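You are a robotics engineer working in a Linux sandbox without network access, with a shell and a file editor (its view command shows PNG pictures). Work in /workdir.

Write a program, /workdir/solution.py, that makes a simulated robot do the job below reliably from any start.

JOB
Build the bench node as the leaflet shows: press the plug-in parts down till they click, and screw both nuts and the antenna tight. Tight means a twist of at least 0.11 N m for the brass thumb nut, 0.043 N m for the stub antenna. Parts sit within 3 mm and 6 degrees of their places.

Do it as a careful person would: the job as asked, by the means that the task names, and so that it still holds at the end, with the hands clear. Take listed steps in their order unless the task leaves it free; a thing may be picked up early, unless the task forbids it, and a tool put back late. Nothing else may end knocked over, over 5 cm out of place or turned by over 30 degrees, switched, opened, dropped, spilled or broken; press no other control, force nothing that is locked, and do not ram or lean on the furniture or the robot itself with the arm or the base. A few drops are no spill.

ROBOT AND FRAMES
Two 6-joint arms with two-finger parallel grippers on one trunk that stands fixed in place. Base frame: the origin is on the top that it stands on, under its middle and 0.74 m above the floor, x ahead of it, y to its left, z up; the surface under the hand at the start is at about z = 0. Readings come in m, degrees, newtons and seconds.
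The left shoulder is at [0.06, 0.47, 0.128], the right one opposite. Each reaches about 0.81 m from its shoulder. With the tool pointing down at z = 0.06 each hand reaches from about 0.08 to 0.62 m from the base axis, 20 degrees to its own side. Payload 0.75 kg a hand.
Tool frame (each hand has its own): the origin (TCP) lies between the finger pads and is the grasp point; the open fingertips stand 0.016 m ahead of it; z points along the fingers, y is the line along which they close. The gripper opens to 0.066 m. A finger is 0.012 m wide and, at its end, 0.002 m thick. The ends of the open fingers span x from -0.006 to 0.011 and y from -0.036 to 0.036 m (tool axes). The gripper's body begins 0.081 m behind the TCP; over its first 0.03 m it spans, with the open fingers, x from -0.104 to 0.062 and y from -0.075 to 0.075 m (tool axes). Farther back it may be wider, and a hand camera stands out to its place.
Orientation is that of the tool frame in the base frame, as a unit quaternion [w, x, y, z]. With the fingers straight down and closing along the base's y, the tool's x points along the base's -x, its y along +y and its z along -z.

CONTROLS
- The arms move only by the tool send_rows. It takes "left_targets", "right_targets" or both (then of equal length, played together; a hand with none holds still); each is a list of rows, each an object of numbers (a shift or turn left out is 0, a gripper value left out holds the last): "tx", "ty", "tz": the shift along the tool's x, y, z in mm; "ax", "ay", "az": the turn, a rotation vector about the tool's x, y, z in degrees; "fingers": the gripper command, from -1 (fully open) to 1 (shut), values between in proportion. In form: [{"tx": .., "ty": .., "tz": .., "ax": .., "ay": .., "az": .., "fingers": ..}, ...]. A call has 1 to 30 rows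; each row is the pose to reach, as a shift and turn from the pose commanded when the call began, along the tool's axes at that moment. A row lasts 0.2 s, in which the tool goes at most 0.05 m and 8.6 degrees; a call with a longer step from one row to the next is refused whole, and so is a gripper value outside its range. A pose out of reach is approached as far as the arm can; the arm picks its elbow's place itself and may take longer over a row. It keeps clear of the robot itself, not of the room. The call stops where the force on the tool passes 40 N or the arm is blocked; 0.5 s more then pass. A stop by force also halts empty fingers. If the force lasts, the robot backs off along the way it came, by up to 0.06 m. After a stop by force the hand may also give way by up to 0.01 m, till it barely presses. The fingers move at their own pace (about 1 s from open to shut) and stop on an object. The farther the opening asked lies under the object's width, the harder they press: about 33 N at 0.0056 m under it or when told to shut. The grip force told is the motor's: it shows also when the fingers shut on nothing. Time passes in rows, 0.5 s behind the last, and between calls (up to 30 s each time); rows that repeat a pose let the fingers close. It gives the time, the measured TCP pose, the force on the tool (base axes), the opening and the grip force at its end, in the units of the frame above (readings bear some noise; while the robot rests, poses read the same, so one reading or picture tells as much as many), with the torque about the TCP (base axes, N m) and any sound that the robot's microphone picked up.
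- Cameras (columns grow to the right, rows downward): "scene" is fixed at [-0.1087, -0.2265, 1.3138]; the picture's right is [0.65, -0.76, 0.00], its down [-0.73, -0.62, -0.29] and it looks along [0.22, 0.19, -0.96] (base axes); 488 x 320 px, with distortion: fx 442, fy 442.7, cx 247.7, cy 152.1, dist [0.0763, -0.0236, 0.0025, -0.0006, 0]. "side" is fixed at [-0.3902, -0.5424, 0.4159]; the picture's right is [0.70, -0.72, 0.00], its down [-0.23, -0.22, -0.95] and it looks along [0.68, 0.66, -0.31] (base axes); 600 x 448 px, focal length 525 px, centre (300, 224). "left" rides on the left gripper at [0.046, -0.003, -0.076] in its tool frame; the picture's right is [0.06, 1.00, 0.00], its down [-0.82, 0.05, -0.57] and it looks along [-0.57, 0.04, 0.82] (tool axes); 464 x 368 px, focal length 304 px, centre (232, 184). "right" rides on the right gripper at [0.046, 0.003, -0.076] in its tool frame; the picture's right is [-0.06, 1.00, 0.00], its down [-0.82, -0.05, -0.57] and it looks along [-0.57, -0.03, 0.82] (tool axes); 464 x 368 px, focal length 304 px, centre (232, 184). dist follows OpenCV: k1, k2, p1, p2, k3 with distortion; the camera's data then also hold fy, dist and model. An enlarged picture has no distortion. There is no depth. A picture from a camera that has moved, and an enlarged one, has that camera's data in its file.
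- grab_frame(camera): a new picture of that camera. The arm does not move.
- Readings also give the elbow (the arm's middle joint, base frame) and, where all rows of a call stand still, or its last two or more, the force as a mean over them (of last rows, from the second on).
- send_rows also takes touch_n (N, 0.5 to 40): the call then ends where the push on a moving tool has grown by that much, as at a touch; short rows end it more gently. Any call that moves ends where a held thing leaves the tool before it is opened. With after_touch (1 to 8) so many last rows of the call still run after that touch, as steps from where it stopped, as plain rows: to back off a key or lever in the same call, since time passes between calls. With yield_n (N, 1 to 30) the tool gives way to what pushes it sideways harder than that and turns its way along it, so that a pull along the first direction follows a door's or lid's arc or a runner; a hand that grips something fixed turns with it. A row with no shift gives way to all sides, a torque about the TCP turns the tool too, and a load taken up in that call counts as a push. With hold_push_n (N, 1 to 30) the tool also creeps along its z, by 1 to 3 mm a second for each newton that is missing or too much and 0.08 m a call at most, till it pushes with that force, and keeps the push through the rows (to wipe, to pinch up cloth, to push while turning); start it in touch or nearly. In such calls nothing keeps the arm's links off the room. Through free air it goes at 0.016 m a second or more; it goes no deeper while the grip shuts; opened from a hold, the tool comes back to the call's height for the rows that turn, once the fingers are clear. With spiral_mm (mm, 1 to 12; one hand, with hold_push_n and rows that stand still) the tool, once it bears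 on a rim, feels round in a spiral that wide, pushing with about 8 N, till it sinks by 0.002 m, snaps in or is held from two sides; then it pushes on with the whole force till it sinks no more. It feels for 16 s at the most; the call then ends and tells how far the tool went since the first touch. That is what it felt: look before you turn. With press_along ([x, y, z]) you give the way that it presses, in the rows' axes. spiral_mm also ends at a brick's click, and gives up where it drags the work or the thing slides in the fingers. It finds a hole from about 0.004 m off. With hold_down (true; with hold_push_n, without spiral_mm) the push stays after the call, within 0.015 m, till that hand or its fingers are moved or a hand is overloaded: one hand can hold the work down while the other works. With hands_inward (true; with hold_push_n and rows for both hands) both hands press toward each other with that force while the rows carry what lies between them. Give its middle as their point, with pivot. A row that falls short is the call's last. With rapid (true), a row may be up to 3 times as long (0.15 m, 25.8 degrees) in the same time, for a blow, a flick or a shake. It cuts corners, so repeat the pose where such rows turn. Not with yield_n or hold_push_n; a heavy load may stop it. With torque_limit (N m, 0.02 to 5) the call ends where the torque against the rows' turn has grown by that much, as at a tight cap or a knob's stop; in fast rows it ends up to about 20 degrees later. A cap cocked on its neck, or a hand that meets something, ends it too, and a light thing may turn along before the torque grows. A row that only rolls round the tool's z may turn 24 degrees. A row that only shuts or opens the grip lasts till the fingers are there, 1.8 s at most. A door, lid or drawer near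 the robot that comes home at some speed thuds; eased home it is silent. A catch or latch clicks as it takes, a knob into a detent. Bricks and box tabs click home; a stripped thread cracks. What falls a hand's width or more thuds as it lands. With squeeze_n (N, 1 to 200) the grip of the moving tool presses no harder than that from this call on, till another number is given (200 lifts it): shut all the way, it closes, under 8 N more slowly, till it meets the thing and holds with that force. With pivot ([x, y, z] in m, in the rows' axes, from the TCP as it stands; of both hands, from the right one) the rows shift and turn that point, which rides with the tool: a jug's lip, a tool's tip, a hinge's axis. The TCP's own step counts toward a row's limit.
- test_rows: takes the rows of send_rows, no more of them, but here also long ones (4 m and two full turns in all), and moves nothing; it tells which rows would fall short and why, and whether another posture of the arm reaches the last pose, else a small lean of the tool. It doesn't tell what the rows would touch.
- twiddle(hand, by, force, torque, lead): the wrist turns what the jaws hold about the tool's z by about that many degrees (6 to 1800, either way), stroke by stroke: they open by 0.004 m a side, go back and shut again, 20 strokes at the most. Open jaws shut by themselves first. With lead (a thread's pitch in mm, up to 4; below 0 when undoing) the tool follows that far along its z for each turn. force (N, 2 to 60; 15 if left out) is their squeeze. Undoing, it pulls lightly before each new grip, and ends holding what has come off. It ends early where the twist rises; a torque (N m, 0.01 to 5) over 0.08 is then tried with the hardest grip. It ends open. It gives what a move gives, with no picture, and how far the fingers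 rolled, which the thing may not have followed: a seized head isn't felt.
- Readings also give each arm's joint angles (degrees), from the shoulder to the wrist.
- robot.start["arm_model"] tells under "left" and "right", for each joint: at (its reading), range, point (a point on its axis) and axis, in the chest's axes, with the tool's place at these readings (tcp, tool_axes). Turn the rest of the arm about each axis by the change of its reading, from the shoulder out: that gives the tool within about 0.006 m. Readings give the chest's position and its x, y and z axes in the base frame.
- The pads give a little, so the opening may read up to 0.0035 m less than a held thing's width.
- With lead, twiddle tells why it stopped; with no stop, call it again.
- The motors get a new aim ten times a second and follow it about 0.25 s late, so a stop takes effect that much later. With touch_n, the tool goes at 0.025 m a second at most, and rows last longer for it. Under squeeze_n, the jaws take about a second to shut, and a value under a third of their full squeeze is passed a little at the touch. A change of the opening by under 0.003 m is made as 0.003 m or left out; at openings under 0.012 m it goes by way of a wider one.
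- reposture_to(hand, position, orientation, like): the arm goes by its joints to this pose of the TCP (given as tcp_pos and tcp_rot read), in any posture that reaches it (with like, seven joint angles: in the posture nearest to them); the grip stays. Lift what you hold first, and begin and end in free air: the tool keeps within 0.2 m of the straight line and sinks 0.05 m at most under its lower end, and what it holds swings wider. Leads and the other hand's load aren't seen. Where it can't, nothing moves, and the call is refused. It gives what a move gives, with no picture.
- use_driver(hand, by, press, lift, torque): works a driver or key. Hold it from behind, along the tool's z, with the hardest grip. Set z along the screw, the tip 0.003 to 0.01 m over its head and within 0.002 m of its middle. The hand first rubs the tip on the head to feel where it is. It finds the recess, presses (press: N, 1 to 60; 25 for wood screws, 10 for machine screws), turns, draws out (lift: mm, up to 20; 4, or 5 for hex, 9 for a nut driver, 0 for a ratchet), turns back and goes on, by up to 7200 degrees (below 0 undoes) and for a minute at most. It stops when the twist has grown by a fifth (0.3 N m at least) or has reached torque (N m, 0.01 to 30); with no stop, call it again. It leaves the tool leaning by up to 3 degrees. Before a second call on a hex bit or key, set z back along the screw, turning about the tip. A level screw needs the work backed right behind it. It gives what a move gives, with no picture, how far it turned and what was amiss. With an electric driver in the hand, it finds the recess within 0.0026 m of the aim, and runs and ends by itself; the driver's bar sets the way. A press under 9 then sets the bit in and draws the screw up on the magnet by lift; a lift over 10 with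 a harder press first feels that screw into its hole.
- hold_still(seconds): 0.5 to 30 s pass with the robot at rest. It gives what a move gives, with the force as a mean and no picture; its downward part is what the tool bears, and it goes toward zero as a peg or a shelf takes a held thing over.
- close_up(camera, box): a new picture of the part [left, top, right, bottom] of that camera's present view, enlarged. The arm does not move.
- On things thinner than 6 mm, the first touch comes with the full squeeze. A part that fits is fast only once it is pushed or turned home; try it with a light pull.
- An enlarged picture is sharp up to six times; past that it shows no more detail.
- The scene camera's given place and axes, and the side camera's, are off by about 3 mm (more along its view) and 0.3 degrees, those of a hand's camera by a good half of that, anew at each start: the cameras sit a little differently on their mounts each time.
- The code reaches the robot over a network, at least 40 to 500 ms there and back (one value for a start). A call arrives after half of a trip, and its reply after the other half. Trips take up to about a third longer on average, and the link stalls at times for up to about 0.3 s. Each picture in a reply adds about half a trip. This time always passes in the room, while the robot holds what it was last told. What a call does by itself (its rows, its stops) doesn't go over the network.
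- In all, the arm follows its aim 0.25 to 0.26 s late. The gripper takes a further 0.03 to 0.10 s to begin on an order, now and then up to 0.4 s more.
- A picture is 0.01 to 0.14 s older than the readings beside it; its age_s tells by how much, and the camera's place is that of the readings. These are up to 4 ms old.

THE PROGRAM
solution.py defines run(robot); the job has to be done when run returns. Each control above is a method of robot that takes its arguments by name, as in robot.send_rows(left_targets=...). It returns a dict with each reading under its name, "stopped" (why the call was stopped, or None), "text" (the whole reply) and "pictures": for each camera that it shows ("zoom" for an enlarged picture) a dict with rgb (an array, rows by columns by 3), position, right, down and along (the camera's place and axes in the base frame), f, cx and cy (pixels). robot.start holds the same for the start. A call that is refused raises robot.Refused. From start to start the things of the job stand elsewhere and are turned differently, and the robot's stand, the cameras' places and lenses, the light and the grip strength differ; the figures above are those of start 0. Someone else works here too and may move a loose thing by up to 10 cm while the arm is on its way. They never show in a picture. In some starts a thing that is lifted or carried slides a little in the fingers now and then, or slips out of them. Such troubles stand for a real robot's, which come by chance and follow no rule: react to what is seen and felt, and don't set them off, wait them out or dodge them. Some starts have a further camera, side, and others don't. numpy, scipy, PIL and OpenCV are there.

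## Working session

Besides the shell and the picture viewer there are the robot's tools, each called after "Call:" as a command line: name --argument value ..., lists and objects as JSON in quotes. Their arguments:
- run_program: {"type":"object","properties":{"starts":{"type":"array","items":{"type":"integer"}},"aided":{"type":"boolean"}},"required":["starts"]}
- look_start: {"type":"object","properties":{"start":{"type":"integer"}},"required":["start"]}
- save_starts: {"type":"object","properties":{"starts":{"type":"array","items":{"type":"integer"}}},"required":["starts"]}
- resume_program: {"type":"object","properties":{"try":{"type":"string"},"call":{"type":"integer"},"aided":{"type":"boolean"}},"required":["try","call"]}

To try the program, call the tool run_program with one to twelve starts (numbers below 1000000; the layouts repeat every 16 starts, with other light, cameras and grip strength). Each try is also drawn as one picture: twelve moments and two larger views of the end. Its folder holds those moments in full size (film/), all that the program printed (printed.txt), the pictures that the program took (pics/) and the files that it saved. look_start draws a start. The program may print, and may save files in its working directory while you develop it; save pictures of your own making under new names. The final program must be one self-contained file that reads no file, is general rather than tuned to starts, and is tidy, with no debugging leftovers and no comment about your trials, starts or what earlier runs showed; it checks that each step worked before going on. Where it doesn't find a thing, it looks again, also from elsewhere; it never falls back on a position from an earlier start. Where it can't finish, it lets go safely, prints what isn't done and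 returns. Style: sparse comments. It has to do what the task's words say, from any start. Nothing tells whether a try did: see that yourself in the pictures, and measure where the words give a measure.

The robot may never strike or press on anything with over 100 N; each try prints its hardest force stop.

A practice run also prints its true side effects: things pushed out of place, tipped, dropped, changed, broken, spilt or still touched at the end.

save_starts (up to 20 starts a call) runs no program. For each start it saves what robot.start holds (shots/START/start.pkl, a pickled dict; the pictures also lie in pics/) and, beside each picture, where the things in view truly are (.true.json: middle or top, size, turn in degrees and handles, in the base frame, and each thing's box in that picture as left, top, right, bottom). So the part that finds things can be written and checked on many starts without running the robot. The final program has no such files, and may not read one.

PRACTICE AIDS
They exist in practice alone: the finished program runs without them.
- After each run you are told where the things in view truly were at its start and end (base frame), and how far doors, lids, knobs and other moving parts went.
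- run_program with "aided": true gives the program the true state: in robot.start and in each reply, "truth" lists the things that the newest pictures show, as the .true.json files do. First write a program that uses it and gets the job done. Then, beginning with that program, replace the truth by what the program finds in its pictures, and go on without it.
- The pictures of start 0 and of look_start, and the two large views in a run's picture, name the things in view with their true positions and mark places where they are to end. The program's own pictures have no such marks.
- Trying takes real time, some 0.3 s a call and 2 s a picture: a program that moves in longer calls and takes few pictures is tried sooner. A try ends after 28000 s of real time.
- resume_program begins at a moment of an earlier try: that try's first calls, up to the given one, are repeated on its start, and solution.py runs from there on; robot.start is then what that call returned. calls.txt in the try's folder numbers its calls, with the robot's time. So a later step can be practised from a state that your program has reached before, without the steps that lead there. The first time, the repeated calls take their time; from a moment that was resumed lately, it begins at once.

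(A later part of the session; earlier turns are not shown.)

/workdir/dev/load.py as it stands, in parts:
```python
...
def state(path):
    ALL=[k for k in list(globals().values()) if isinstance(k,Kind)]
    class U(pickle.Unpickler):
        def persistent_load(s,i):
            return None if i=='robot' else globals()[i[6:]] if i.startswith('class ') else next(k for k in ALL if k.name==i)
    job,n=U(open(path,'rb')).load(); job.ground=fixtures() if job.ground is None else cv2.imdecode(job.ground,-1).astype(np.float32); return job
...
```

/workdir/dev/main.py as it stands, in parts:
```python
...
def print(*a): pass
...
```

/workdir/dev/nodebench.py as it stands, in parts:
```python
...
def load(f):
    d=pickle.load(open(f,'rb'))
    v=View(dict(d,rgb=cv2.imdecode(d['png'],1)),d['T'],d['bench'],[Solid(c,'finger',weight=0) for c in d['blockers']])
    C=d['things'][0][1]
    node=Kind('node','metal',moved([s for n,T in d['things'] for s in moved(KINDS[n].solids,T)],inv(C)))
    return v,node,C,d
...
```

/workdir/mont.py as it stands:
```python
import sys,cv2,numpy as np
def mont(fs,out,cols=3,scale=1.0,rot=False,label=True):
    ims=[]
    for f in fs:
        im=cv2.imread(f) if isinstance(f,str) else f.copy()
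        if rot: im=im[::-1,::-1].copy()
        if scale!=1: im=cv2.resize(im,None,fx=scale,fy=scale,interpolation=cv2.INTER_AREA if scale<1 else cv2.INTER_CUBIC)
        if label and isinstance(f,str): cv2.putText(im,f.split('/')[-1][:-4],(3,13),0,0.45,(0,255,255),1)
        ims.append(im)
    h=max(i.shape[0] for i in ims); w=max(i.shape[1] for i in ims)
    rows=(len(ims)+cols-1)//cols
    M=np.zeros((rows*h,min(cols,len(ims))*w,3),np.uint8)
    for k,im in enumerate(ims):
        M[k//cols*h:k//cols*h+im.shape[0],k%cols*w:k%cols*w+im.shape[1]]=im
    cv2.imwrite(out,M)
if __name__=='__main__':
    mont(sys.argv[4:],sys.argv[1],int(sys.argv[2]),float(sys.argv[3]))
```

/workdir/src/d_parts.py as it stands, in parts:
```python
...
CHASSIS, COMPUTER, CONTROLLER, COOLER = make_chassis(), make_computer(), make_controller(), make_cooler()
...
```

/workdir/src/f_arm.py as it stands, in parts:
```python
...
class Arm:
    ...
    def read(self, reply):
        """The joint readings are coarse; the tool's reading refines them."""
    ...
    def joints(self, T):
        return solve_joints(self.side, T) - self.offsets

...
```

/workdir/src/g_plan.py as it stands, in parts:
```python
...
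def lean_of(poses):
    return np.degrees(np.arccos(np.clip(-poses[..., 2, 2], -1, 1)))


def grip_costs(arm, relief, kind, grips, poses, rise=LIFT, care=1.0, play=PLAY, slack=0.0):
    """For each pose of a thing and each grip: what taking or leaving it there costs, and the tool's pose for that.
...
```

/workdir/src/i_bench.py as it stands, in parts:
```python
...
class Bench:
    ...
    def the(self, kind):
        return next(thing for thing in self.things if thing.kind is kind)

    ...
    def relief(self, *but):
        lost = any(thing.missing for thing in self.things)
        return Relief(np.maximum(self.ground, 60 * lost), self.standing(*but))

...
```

View /workdir/runs/024_start13/film.png

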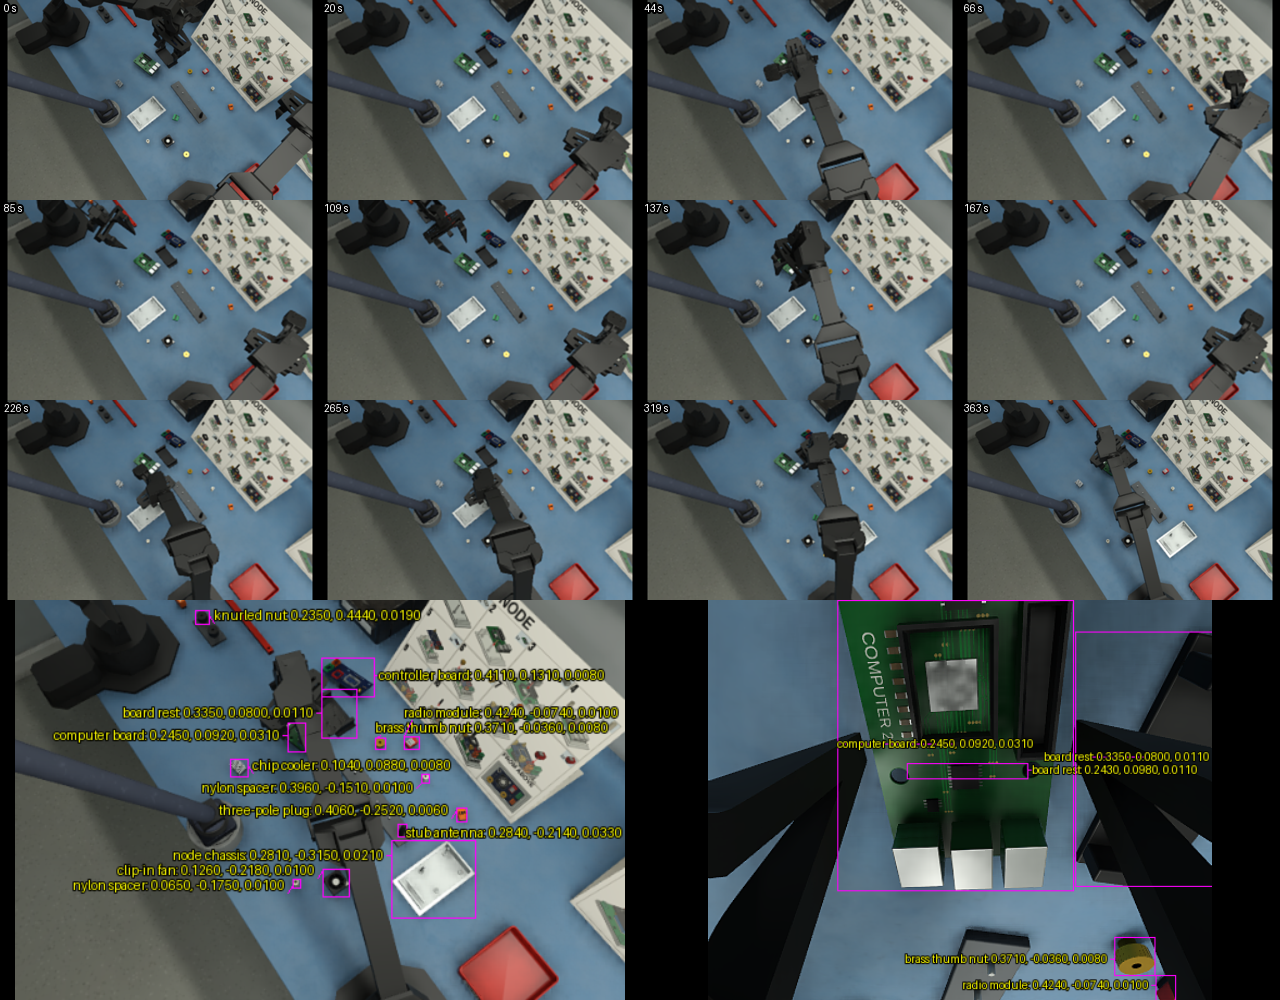

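```bash
cd /workdir && cat src/b_kin.py dev/load.py; cat > /tmp/a.py <<'E'
exec(open('/workdir/dev/load.py').read())
job=state('runs/024_start13/state_0.pkl')
arm=job.arms[0]; th=job.the(COMPUTER)
print(arm.offsets, job.arms[1].offsets)
for a in job.arms:
  c,t=grip_costs(a,job.relief(th),COMPUTER,COMPUTER.grips,[th.T])
  for g in np.argsort(c[0,:,0])[:6]: print(a.side,c[0,g,0],a.joints(t[0,g,0]).round(1),lean_of(t[0,g,0]),COMPUTER.grips[g].width)
E
python3 /tmp/a.py
```

```text
# ---------------------------------------------------------------- kinematics

SIDE = {"left": 1, "right": -1}
JOINT_AXES = np.array([Z, Y, Y, X, Y, X])
LINKS = np.array([[0, 0, 0], [59.55, 0, 300], [200, 0, 0], [100, 0, 0], [104.7, 0, 0], [95, 0, 0]])
FLANGE = np.array([[0, 0, 1], [0, 1, 0], [-1, 0, 0.0]])
# Narrower than the joints' ranges where the arm would meet the robot or stretch its elbow or wrist.
LIMITS = {"left": np.array([[-76, 30], [-90, 70], [12, 150], [-150, 150], [8, 126], [-175, 175.0]]),
          "right": np.array([[-30, 76], [-90, 70], [12, 150], [-150, 150], [8, 126], [-175, 175.0]])}


def shoulder(side):
    return np.array([60.0, 470.0 * SIDE[side], 128.0])


def chain(side, q):
    """The tool's pose, and a point on and the direction of each joint's axis."""
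    p, R, points, axes = shoulder(side), np.eye(3), [], []
    for j in range(6):
        points.append(p)
        axes.append(R @ JOINT_AXES[j])
        R = R @ rot(JOINT_AXES[j] * (q[j] - (90 if j == 2 else 0)))
        p = p + R @ LINKS[j]
    return pose(R @ FLANGE, p), np.array(points), np.array(axes)


def jacobian(side, q, point):
    """The shift of a point that rides on the tool, and the tool's turn, for one degree of each joint."""
    _, points, axes = chain(side, q)
    return np.r_[np.radians(np.cross(axes, point - points)).T, axes.T]


def solve_joints(side, T):
    """Joint angles for a pose or a stack of poses, with the elbow up and the wrist unflipped; NaN out of reach."""
    wrist = T[..., :3, 3] - T[..., :3, 2] * LINKS[4:, 0].sum() - shoulder(side)
    upper, fore, span = norm(LINKS[1]), LINKS[2:4, 0].sum(), norm(wrist, axis=-1)
    span = np.where((span > 60) & (span < upper + fore - 0.1), span, np.nan)
    crook = np.arctan2(LINKS[1, 0], LINKS[1, 2])
    swivel = np.arctan2(wrist[..., 1], wrist[..., 0])
    lift = np.arccos(wrist[..., 2] / span) - np.arccos((upper ** 2 + span ** 2 - fore ** 2) / (2 * upper * span)) - crook
    bend = np.pi + crook - np.arccos((upper ** 2 + fore ** 2 - span ** 2) / (2 * upper * fore))
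    c, s, cp, sp = np.cos(swivel), np.sin(swivel), np.sin(lift + bend), -np.cos(lift + bend)
    forearm = np.stack([c * cp, s * cp, -sp, -s, c, 0 * c, c * sp, s * sp, cp], -1).reshape(c.shape + (3, 3))
    M = forearm @ T[..., :3, :3] @ FLANGE.T
    return np.degrees(np.stack([swivel, lift, bend, np.arctan2(M[..., 1, 0], -M[..., 2, 0]),
                                np.arccos(np.clip(M[..., 0, 0], -1, 1)), np.arctan2(M[..., 0, 1], M[..., 0, 2])], -1))


def joint_room(side, q):
    """How far each joint is from its nearer limit."""
    return np.nan_to_num(np.minimum(q - LIMITS[side][:, 0], LIMITS[side][:, 1] - q), nan=-99)


import glob,pickle
exec(''.join(open(f).read() for f in sorted(glob.glob('/workdir/src/*.py'))))
np.set_printoptions(precision=2,suppress=True,linewidth=220)
def note(*a): pass
def show(*a,**k): pass
def plot(series,out,cols=6,size=300):
    ims=[]
    for title,sets,lim in series:
        im=np.full((size,size,3),255,np.uint8); (x0,x1),(y0,y1)=lim
        P=lambda x,y:(int((x-x0)/(x1-x0)*size),int(size-(y-y0)/(y1-y0)*size))
        cv2.line(im,P(x0,0),P(x1,0),(200,200,200)); cv2.line(im,P(0,y0),P(0,y1),(200,200,200)); cv2.rectangle(im,(0,0),(size-1,size-1),0)
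        for (xs,ys),c in zip(sets,[(255,0,0),(0,0,255),(0,160,0),(0,0,0)]):
            for x,y in zip(xs,ys): cv2.circle(im,P(x,y),2,c,-1)
        cv2.putText(im,f'{title} {lim}',(3,12),0,.38,0); ims.append(im)
    while len(ims)%cols: ims.append(ims[0]*0)
    cv2.imwrite(out,np.vstack([np.hstack(ims[i:i+cols]) for i in range(0,len(ims),cols)]))
def gravity(h,q):
    T,P,A=chain(h,q); m=[0,0.8,0.35,0.4,0.2,0.6]
    c=[P[0],(P[1]+P[2])/2,(P[2]+P[3])/2,(P[3]+P[4])/2,(P[4]+P[5])/2,apply(T,(-10,0,-90))]
    return np.array([sum(A[j]@np.cross(c[k]-P[j],-Z*9.81*m[k]) for k in range(j,6)) for j in range(6)])/1000
def state(path):
    ALL=[k for k in list(globals().values()) if isinstance(k,Kind)]
    class U(pickle.Unpickler):
        def persistent_load(s,i):
            return None if i=='robot' else globals()[i[6:]] if i.startswith('class ') else next(k for k in ALL if k.name==i)
    job,n=U(open(path,'rb')).load(); job.ground=fixtures() if job.ground is None else cv2.imdecode(job.ground,-1).astype(np.float32); return job
def keep_node(*a): pass
def show_ground(*a): pass
[-1.66  0.31 -0.16  2.8  -1.1  -7.21] [ 1.13  0.28 -0.49 -2.66 -2.11 -1.59]
right 0.11166582667019072 [ 69.4  45.8  57.1   6.7  66.  -31.2] 14.999999999999996 58
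right 0.11773167964874243 [ 69.   44.7  59.4   6.9  64.9 148.2] 14.999999999999996 58
right 0.4511377986969661 [ 66.   38.4  75.1  23.3  46.3 -46.5] 29.999999999999993 58
right 0.45150409929001556 [ 65.7  37.8  76.6  23.9  45.5 132.4] 29.999999999999993 58
right 0.4866643413194629 [ 69.3  45.5  57.1   6.7  66.3 -31.2] 14.999999999999996 58
right 0.4927449807044136 [ 69.   44.4  59.5   6.9  65.1 148.2] 14.999999999999996 58
left 8.732501038206201e-05 [-63.9  22.6  97.4   2.7  62.3  15.8] 0.0 58
left 0.11129447099075315 [-61.9  15.  111.2  -3.9  41.9  22.4] 14.999999999999996 58
left 0.11154986186386379 [-65.5  32.4  82.4   6.   82.2  13.3] 14.999999999999996 58
left 0.11991220496647717 [ -63.7   21.7   99.     2.7   61.6 -164. ] 0.0 58
left 0.1705957494124805 [ -61.6   14.3  112.6   -4.1   41.2 -157.2] 14.999999999999996 58
left 0.26736441848052717 [ -65.3   31.2   84.1    6.    81.7 -166.6] 14.999999999999996 58
```

```bash
cd /workdir && cat src/d_parts.py
```

```text
# ---------------------------------------------------------------- the hand and the parts

PAD = np.array([3.0, 0.0, 11.0])
AXLE = np.array([0.7, 0.0, 11.0])
WIDEST = 66.0


def finger_section(z):
    """The span of a finger along the tool's x and, from the opening outward, along its y."""
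    back = max(16 - z, 0)
    return (-1.4 - 0.36 * back, 8.5 + 0.218 * back), (0.099 * back, min(1.5 + 0.372 * back, 26))


def finger_solids(width):
    wedge = [(x, y, z) for z in (16, -42) for x, y in itertools.product(*finger_section(z))]
    root = [(x, y, z) for x, z in ((-22, -42), (23, -42), (29, -52), (29, -64), (-27, -64)) for y in (5.5, 27)]
    return [Solid((np.array(points) + Y * width / 2) * [1, side, 1], "finger", weight=weight)
            for points, weight in ((wedge, 1), (root, 0)) for side in (1, -1)]


def finger_points(width):
    points = []
    for z in (16, 13, 9, 5, 0, -6, -13, -21, -30, -41, -53):
        xs, ys = finger_section(z)
        points += [(x, side * (y + width / 2), z) for x in np.linspace(*xs, 3 if z > -9 else 5)
                   for y in ys for side in (1, -1)]
    return np.array(points)


def block_points(x0, x1, y, z0, z1):
    spans = [np.linspace(a, b, int((b - a) / 26) + 2) for a, b in ((x0, x1), (-y, y), (z0, z1))]
    return np.array(list(itertools.product(*spans)))


BODY = np.r_[block_points(-24, 24, 75, -96, -71), block_points(-104, -60, 25, -117, -92),
             block_points(-122, -97, 25, -140, -115), block_points(35, 58, 10, -95, -74),
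             block_points(-36, 36, 36, -150, -150), block_points(-45, 45, 45, -230, -190)]


def spins(n):
    return [turn(Z * 360.0 * k / n) for k in range(n)]


class Kind:
    """A kind of thing: its shape, the ways it can lie, and the ways the fingers can take it.

    lies: turns from upright, each with what it costs to put the thing down so (None: never).
    pinches: a point for the pads' middle, the line along which they close, the width there and a cost."""

    def __init__(self, name, paint, solids, symmetry=None, lies=(), pinches=(), pad=PAD):
        self.name, self.paint, self.solids, self.pad = name, PAINT[paint], solids, pad
        self.symmetry = np.array(symmetry or [np.eye(4)])
        self.round = len(self.symmetry) > 12
        points = corners(solids)
        self.hull = points[ConvexHull(points).vertices]
        self.middle = (points.min(0) + points.max(0)) / 2
        self.radius = norm(self.hull - self.middle, axis=1).max()
        self.lies = [(rot(vector), cost) for vector, cost in lies or [(0 * Z, 0)]]
        self.grips = [grip for pinch in pinches for grip in self.grips_at(*pinch)]

    def touches(self, points):
        return any(((points @ s.planes[:, :3].T + s.planes[:, 3]).max(1) < 0.4).any() for s in self.solids)

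    def grips_at(self, point, axis, width, cost):
        fingers = [finger_points(min(width + play, WIDEST)) for play in (1.5, 7, 11, 15, 19, 23)]
        for side, lean, back in itertools.product((1, -1), range(-180, 180, 15), (0, 2.5)):
            along = rot(axis * lean) @ -Z
            R = np.c_[np.cross(axis * side, along), axis * side, along]
            G = pose(R, point - R @ self.pad - back * along)
            free = next((n for n, points in enumerate(fingers) if self.touches(apply(G, points))), len(fingers))
            if free > 1:
                yield Grip(G, np.array(point, float), width, width + max(4 * free - 4, 7), cost + 0.15 * back)

    def attitudes(self):
        """Each lie at each heading, without those that look alike."""
        found = []
        for (R, _), yaw in itertools.product(self.lies, range(0, 360, 12)):
            twins = rot(Z * yaw) @ R @ self.symmetry[:, :3, :3]
            if not found or np.tensordot(twins, np.array(found), ((1, 2), (1, 2))).max() < 2.965:
                found.append(twins[0])
        return found

    def resting(self, R, x, y, level=0.0):
        """The pose turned by R whose middle is over x, y and that stands on the given level."""
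        p = np.array([x, y, 0.0]) - R @ self.middle
        return pose(R, (p[0], p[1], level - (self.hull @ R[2]).min()))


class Grip:
    """The tool's pose in the thing's frame, and how far the fingers may open there."""

    def __init__(self, G, point, width, widest, cost):
        self.G, self.point, self.width, self.widest, self.cost = G, point, width, min(widest, WIDEST), cost


THICK, BOSS, STUD = 1.6, 13.0, 43.4
CLICK = (8, 14, 20, 26, 31)
STUDS = ((-45, -22), (13, -22))
SIDES = [(Y * 90, 0.3), (Y * -90, 0.3), (X * 90, 0.4), (X * -90, 0.4), (X * 180, 0.3)]


def make_chassis():
    solids = [box(0, 0, 134.6, 78.8, 0, 2.1, "black", weight=0.3), box(0, 0, 135, 79.1, 2.1, 5.2, "metal", fillet=0.7),
              box(0, 0, 117.7, 65.7, 5.2, 8.2, "metal", fillet=0.7, weight=0.5),
              box(-57.5, 0, 3, 65.9, 8.2, 30.1, "metal", fillet=0.7, weight=0.5),
              box(57.4, 0, 3, 65.9, 8.2, 14.1, "metal", fillet=0.7, weight=0.4), box(44.5, 0, 4.8, 51.7, 8.2, 13.1, "metal")]
    for x, y in STUDS:
        solids += [rod(x, v, 5, 8, BOSS, "metal") for v in (y, -y)]
        solids += [rod(x, y, 2.3, BOSS, 31.5, "metal"), lathe(x, y, [(2.5, 31.5), (2.5, STUD - 1.8), (1.5, STUD)], "metal"),
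                   lathe(x, -y, [(2.2, BOSS), (2.2, 15.3), (0.9, 17.5)], "metal", weight=0.5)]
    return Kind("chassis", "metal", solids, pinches=[((-57.5, 0, 20), X, 3, 0), ((13, -22, 24), X, 4.6, 1.0)])


def make_computer():
    solids = [box(0, 0, 104, 58, -THICK, 0, "pcb"), box(-16, -2, 14, 14, 0, 1.6, "metal"),
              box(42.8, -18, 19.7, 15.6, 0, 13.3, "metal"), box(43.5, 1, 18.3, 13.7, 0, 15.4, "metal"),
              box(43.5, 19, 18.3, 13.7, 0, 15.4, "metal"), box(13.8, -0.4, 9.4, 9.4, 0, 1.3, "slate", weight=0.5),
              decal(rect(-16, 21, 37, 7), 0, "black", weight=0)]
    solids += [decal(circle(x, v, 3), 0, "hole") for x, y in STUDS for v in (y, -y)]
    solids += socket(-16, -2, 28.7, 20.6, 1.9, 0.8, 0, 4.6, "black") + socket(-16, 21, 37, 7, 1.9, 0.9, 0, 9, "black")
    return Kind("computer board", "pcb", solids, lies=[(0 * Z, 1.0), (Y * 90, 3.0), (Y * 176, None)],
                pinches=[((3, 0, -2.5), Y, 58, 0), ((-16, -2, 5.7), X, 32.5, 0.8), ((-16, 21, 6), X, 40.8, 0.6)])


def make_controller():
    solids = [box(0, 0, 104, 58, -THICK, 0, "navy"), box(-16, 21, 36.1, 6, -18.8, -THICK, "black"),
              box(-45, 20, 7.8, 7.8, 0, 4.6, "brass"), rod(-45, 20, 2.1, 4.6, 12, "brass")]
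    solids += [decal(circle(x, y, 3), 0, "hole") for x, y in STUDS]
    solids += socket(-15, 5, 26.5, 20.5, 2.25, 1, 0, 5, "grey") + socket(19, 13, 12.4, 20.4, 1.9, 1, 0, 5.1, "red")
    solids += socket(44, 13, 9.4, 20.5, 1.85, 1, 0, 7, "green") + socket(44, -15, 9.4, 15.4, 1.85, 1, 0, 7, "orange")
    return Kind("controller board", "navy", solids, lies=[(X * 21, 0), (0 * Z, None)],
                pinches=[((-15, 5, 5.7), Y, 25, 0), ((-15, 5, 5.7), X, 31, 0.3)])


def make_plug(name, paint, poles):
    length = 1.6 + 5 * poles

    def tongue(less):
        a, b = 4.45 - less, length / 2 - 0.9 - less
        return [(-a, -b), (a, -b), (a, b - 3), (a - 3, b), (-a, b)]

    solids = [box(0, 0, 12, length, 7.4, 22, paint, fillet=0.5),
              Solid(layer(tongue(0.85), 0) + layer(tongue(0), 1.2) + layer(tongue(0), 7.4), paint)]
    for y in (np.arange(poles) - (poles - 1) / 2) * 4.95:
        solids += [box(6.01, y, 0.02, 3.35, 9.4, 15.3, "hole"), decal(circle(0, y, 1.7, 8), 22, "grey", weight=0.4)]
    return Kind(name, paint, solids, lies=[(0 * Z, 0)] + SIDES,
                pinches=[((0, 0, 15), Y, length, 0), ((0, 0, 15), X, 12, 0)])


def make_fan():
    solids = [box(0, 0, 36, 36, 5.5, 19, "black", fillet=0.3), box(0, 0, 26, 20, 0, 5.5, "black"),
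              decal(circle(0, 0, 6.2), 19.02, "white", weight=0.5),
              decal([(17.4, 17.4), (9.9, 17.4), (17.4, 9.9)], 19, "white"),
              decal(circle(0, 0, 14.65, 16), 18.99, "finger", weight=0.5)]
    return Kind("fan", "black", solids, lies=[(0 * Z, 0)] + SIDES,
                pinches=[((0, 0, 13), Y, 36, 0), ((0, 0, 13), X, 36, 0)])


def make_radio():
    solids = [box(0, 0, 16, 24, 5.2, 17.3, "red", fillet=0.6), box(0, -3.3, 13, 14.5, 17.3, 19, "metal"),
              box(0, 0, 11.8, 19.8, 0, 5.2, "black")]
    return Kind("radio", "red", solids, lies=[(0 * Z, 0)] + SIDES,
                pinches=[((0, 0, 12.5), Y, 24, 0), ((0, 0, 12.5), X, 16, 0)])


def make_cooler():
    solids = [box(0, 0, 28, 20, 0, 4, "metal")] + [box((i - 3.5) * 3.8, 0, 1.4, 20, 4, 16, "metal") for i in range(8)]
    return Kind("cooler", "metal", solids, spins(2), [(0 * Z, 0), (Y * 90, 0.4), (X * 90, 0.3), (X * 180, 0.3)],
                [((0, 0, 10), Y, 20, 0), ((0, 0, 10), X, 28, 0)])


def make_spacer():
    solids = [rod(0, 0, 6, 0, 20, "white")] + [decal(circle(0, 0, 2.65), z, "hole") for z in (-0.02, 20)]
    return Kind("spacer", "white", solids, spins(18) + [shift(z=20) @ turn(X * 180) @ S for S in spins(18)],
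                [(0 * Z, 0), (Y * 90, None)], [((0, 0, 10), Y, 12, 0)])


def make_nut():
    solids = [rod(0, 0, 10, 7.3, 15, "brass"), rod(0, 0, 5.3, 0, 7.3, "brass")]
    solids += [decal(circle(0, 0, 2.65), z, "black") for z in (-0.02, 15)]
    return Kind("nut", "brass", solids, spins(18), [(0 * Z, 0), (Y * 90, 1.5), (X * 180, 0.3), (Y * 57, None)],
                [((0, 0, 10), Y, 20, 0)], AXLE)


def make_antenna():
    solids = [rod(0, 0, 6, 0, 7.9, "brass"), lathe(0, 0, [(6, 7.9), (4.75, 46.1), (3.2, 49)], "black")]
    return Kind("antenna", "black", solids, spins(18), [(0 * Z, 0.5), (Y * 91.5, 1.0)],
                [((0, 0, 27), Y, 10.8, 0)], AXLE)


CHASSIS, COMPUTER, CONTROLLER, COOLER = make_chassis(), make_computer(), make_controller(), make_cooler()
ORANGE, GREEN = make_plug("three-pole plug", "orange", 3), make_plug("four-pole plug", "green", 4)
FAN, RADIO, SPACER, NUT, ANTENNA = make_fan(), make_radio(), make_spacer(), make_nut(), make_antenna()
REST = Kind("board rest", "slate", [box(0, 0, 102, 48, 0, 4, "slate")]
            + [box(x, 0, 8, 48, 4, 22, "slate") for x in (-44, 44)], spins(2))
PEG_XS = (-78, -39, 0, 39, 78)
PEGS = Kind("peg block", "slate", [box(0, 0, 192, 40, 0, 8, "slate")]
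            + [rod(x, 0, 2, 8, 16, "metal", weight=0.3) for x in PEG_XS], spins(2))


class Step:
    """A part's seat on a base and the pushes or the twist that make it fast.

    depth: from the rim to the seat. give: how far it sinks in without force, as far as that is tried.
    foot: where it first meets the rim. top: where fingertips may press on it.
    drop: how far over the seat it may be let go. home: how far over the seat it may be seen in the end."""

    def __init__(self, kind, base, place, depth, give, forces=CLICK, twist=0.0, foot=(0, 0, 0), top=None, drop=0.0, home=1.3):
        self.kind, self.base, self.seat, self.depth, self.give = kind, base, shift(*place), depth, give
        self.forces, self.twist, self.foot, self.drop, self.home = forces, twist, np.array(foot, float), drop, home
        self.top = top or (0, 0, kind.hull[:, 2].max())


LOWER, UPPER = BOSS + THICK, BOSS + 2 * THICK + 20
BOARDS, REST_TOP = (COMPUTER, CONTROLLER), 22.0
BETWEEN = (-16, -22, 0)
STEPS = [Step(COMPUTER, CHASSIS, (0, 0, LOWER), STUD - BOSS, 4, (7,), 0, BETWEEN, (-16, -2, 1.6), drop=2.5, home=1.6),
         Step(COOLER, COMPUTER, (-16, -2, 1.6), 3, 1.6),
         *[Step(SPACER, CHASSIS, (x, y, LOWER), STUD - LOWER, 4, (), drop=7, home=9) for x, y in STUDS],
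         Step(CONTROLLER, CHASSIS, (0, 0, UPPER), STUD - UPPER + THICK, 4, (10, 20, 28), 0, BETWEEN, (-16, 23, 0)),
         *[Step(NUT, CHASSIS, (x, y, UPPER), STUD - UPPER, 1.9, (), 0.11, home=2) for x, y in STUDS],
         Step(ORANGE, CONTROLLER, (44, -15, 0), 7, 1.8),
         Step(GREEN, CONTROLLER, (44, 13, 0), 7, 1.8),
         Step(RADIO, CONTROLLER, (19, 13, 0), 5, 2.2),
         Step(FAN, CONTROLLER, (-15, 5, 0), 5, 2.2),
         Step(ANTENNA, CONTROLLER, (-45, 20, 4.6), 7.4, 1.9, (), 0.043, home=2.5)]
```

```bash
cd /workdir && grep -E "#27|inspect" runs/024_start0/log.txt | head; grep -E "inspect three" runs/024_start4/log.txt; ls runs/024_start4/dbg | tail -2; python3 mont.py /tmp/m.png 2 1 runs/024_start0/dbg/027_inspect.jpg runs/024_start4/dbg/$(ls runs/024_start4/dbg | tail -1); python3 mont.py /tmp/g.png 1 1 runs/024_start0/dbg/*ground.jpg runs/024_start4/dbg/*ground.jpg
```

```text
[97 217s c54] #15 inspect node sup 0.87 len 776 d [-0.89  0.16  0.63] [ 0.25 -0.18 -0.08]
[99 221s c58] #16 inspect computer board sup 0.71 len 1082 d [-0.19  0.07 -0.23] [-0.1   0.36 -0.15]
[134 285s c62] #27 inspect cooler sup 0.79 len 350 d [ 0.89 -2.02 -1.21] [-0.93  2.03  1.63]
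[588 1281s c95] #119 inspect three-pole plug sup 0.94 len 157 d [2.04 0.92 1.57] [0.09 0.2  0.56]
118_check.jpg
119_inspect.jpg
```

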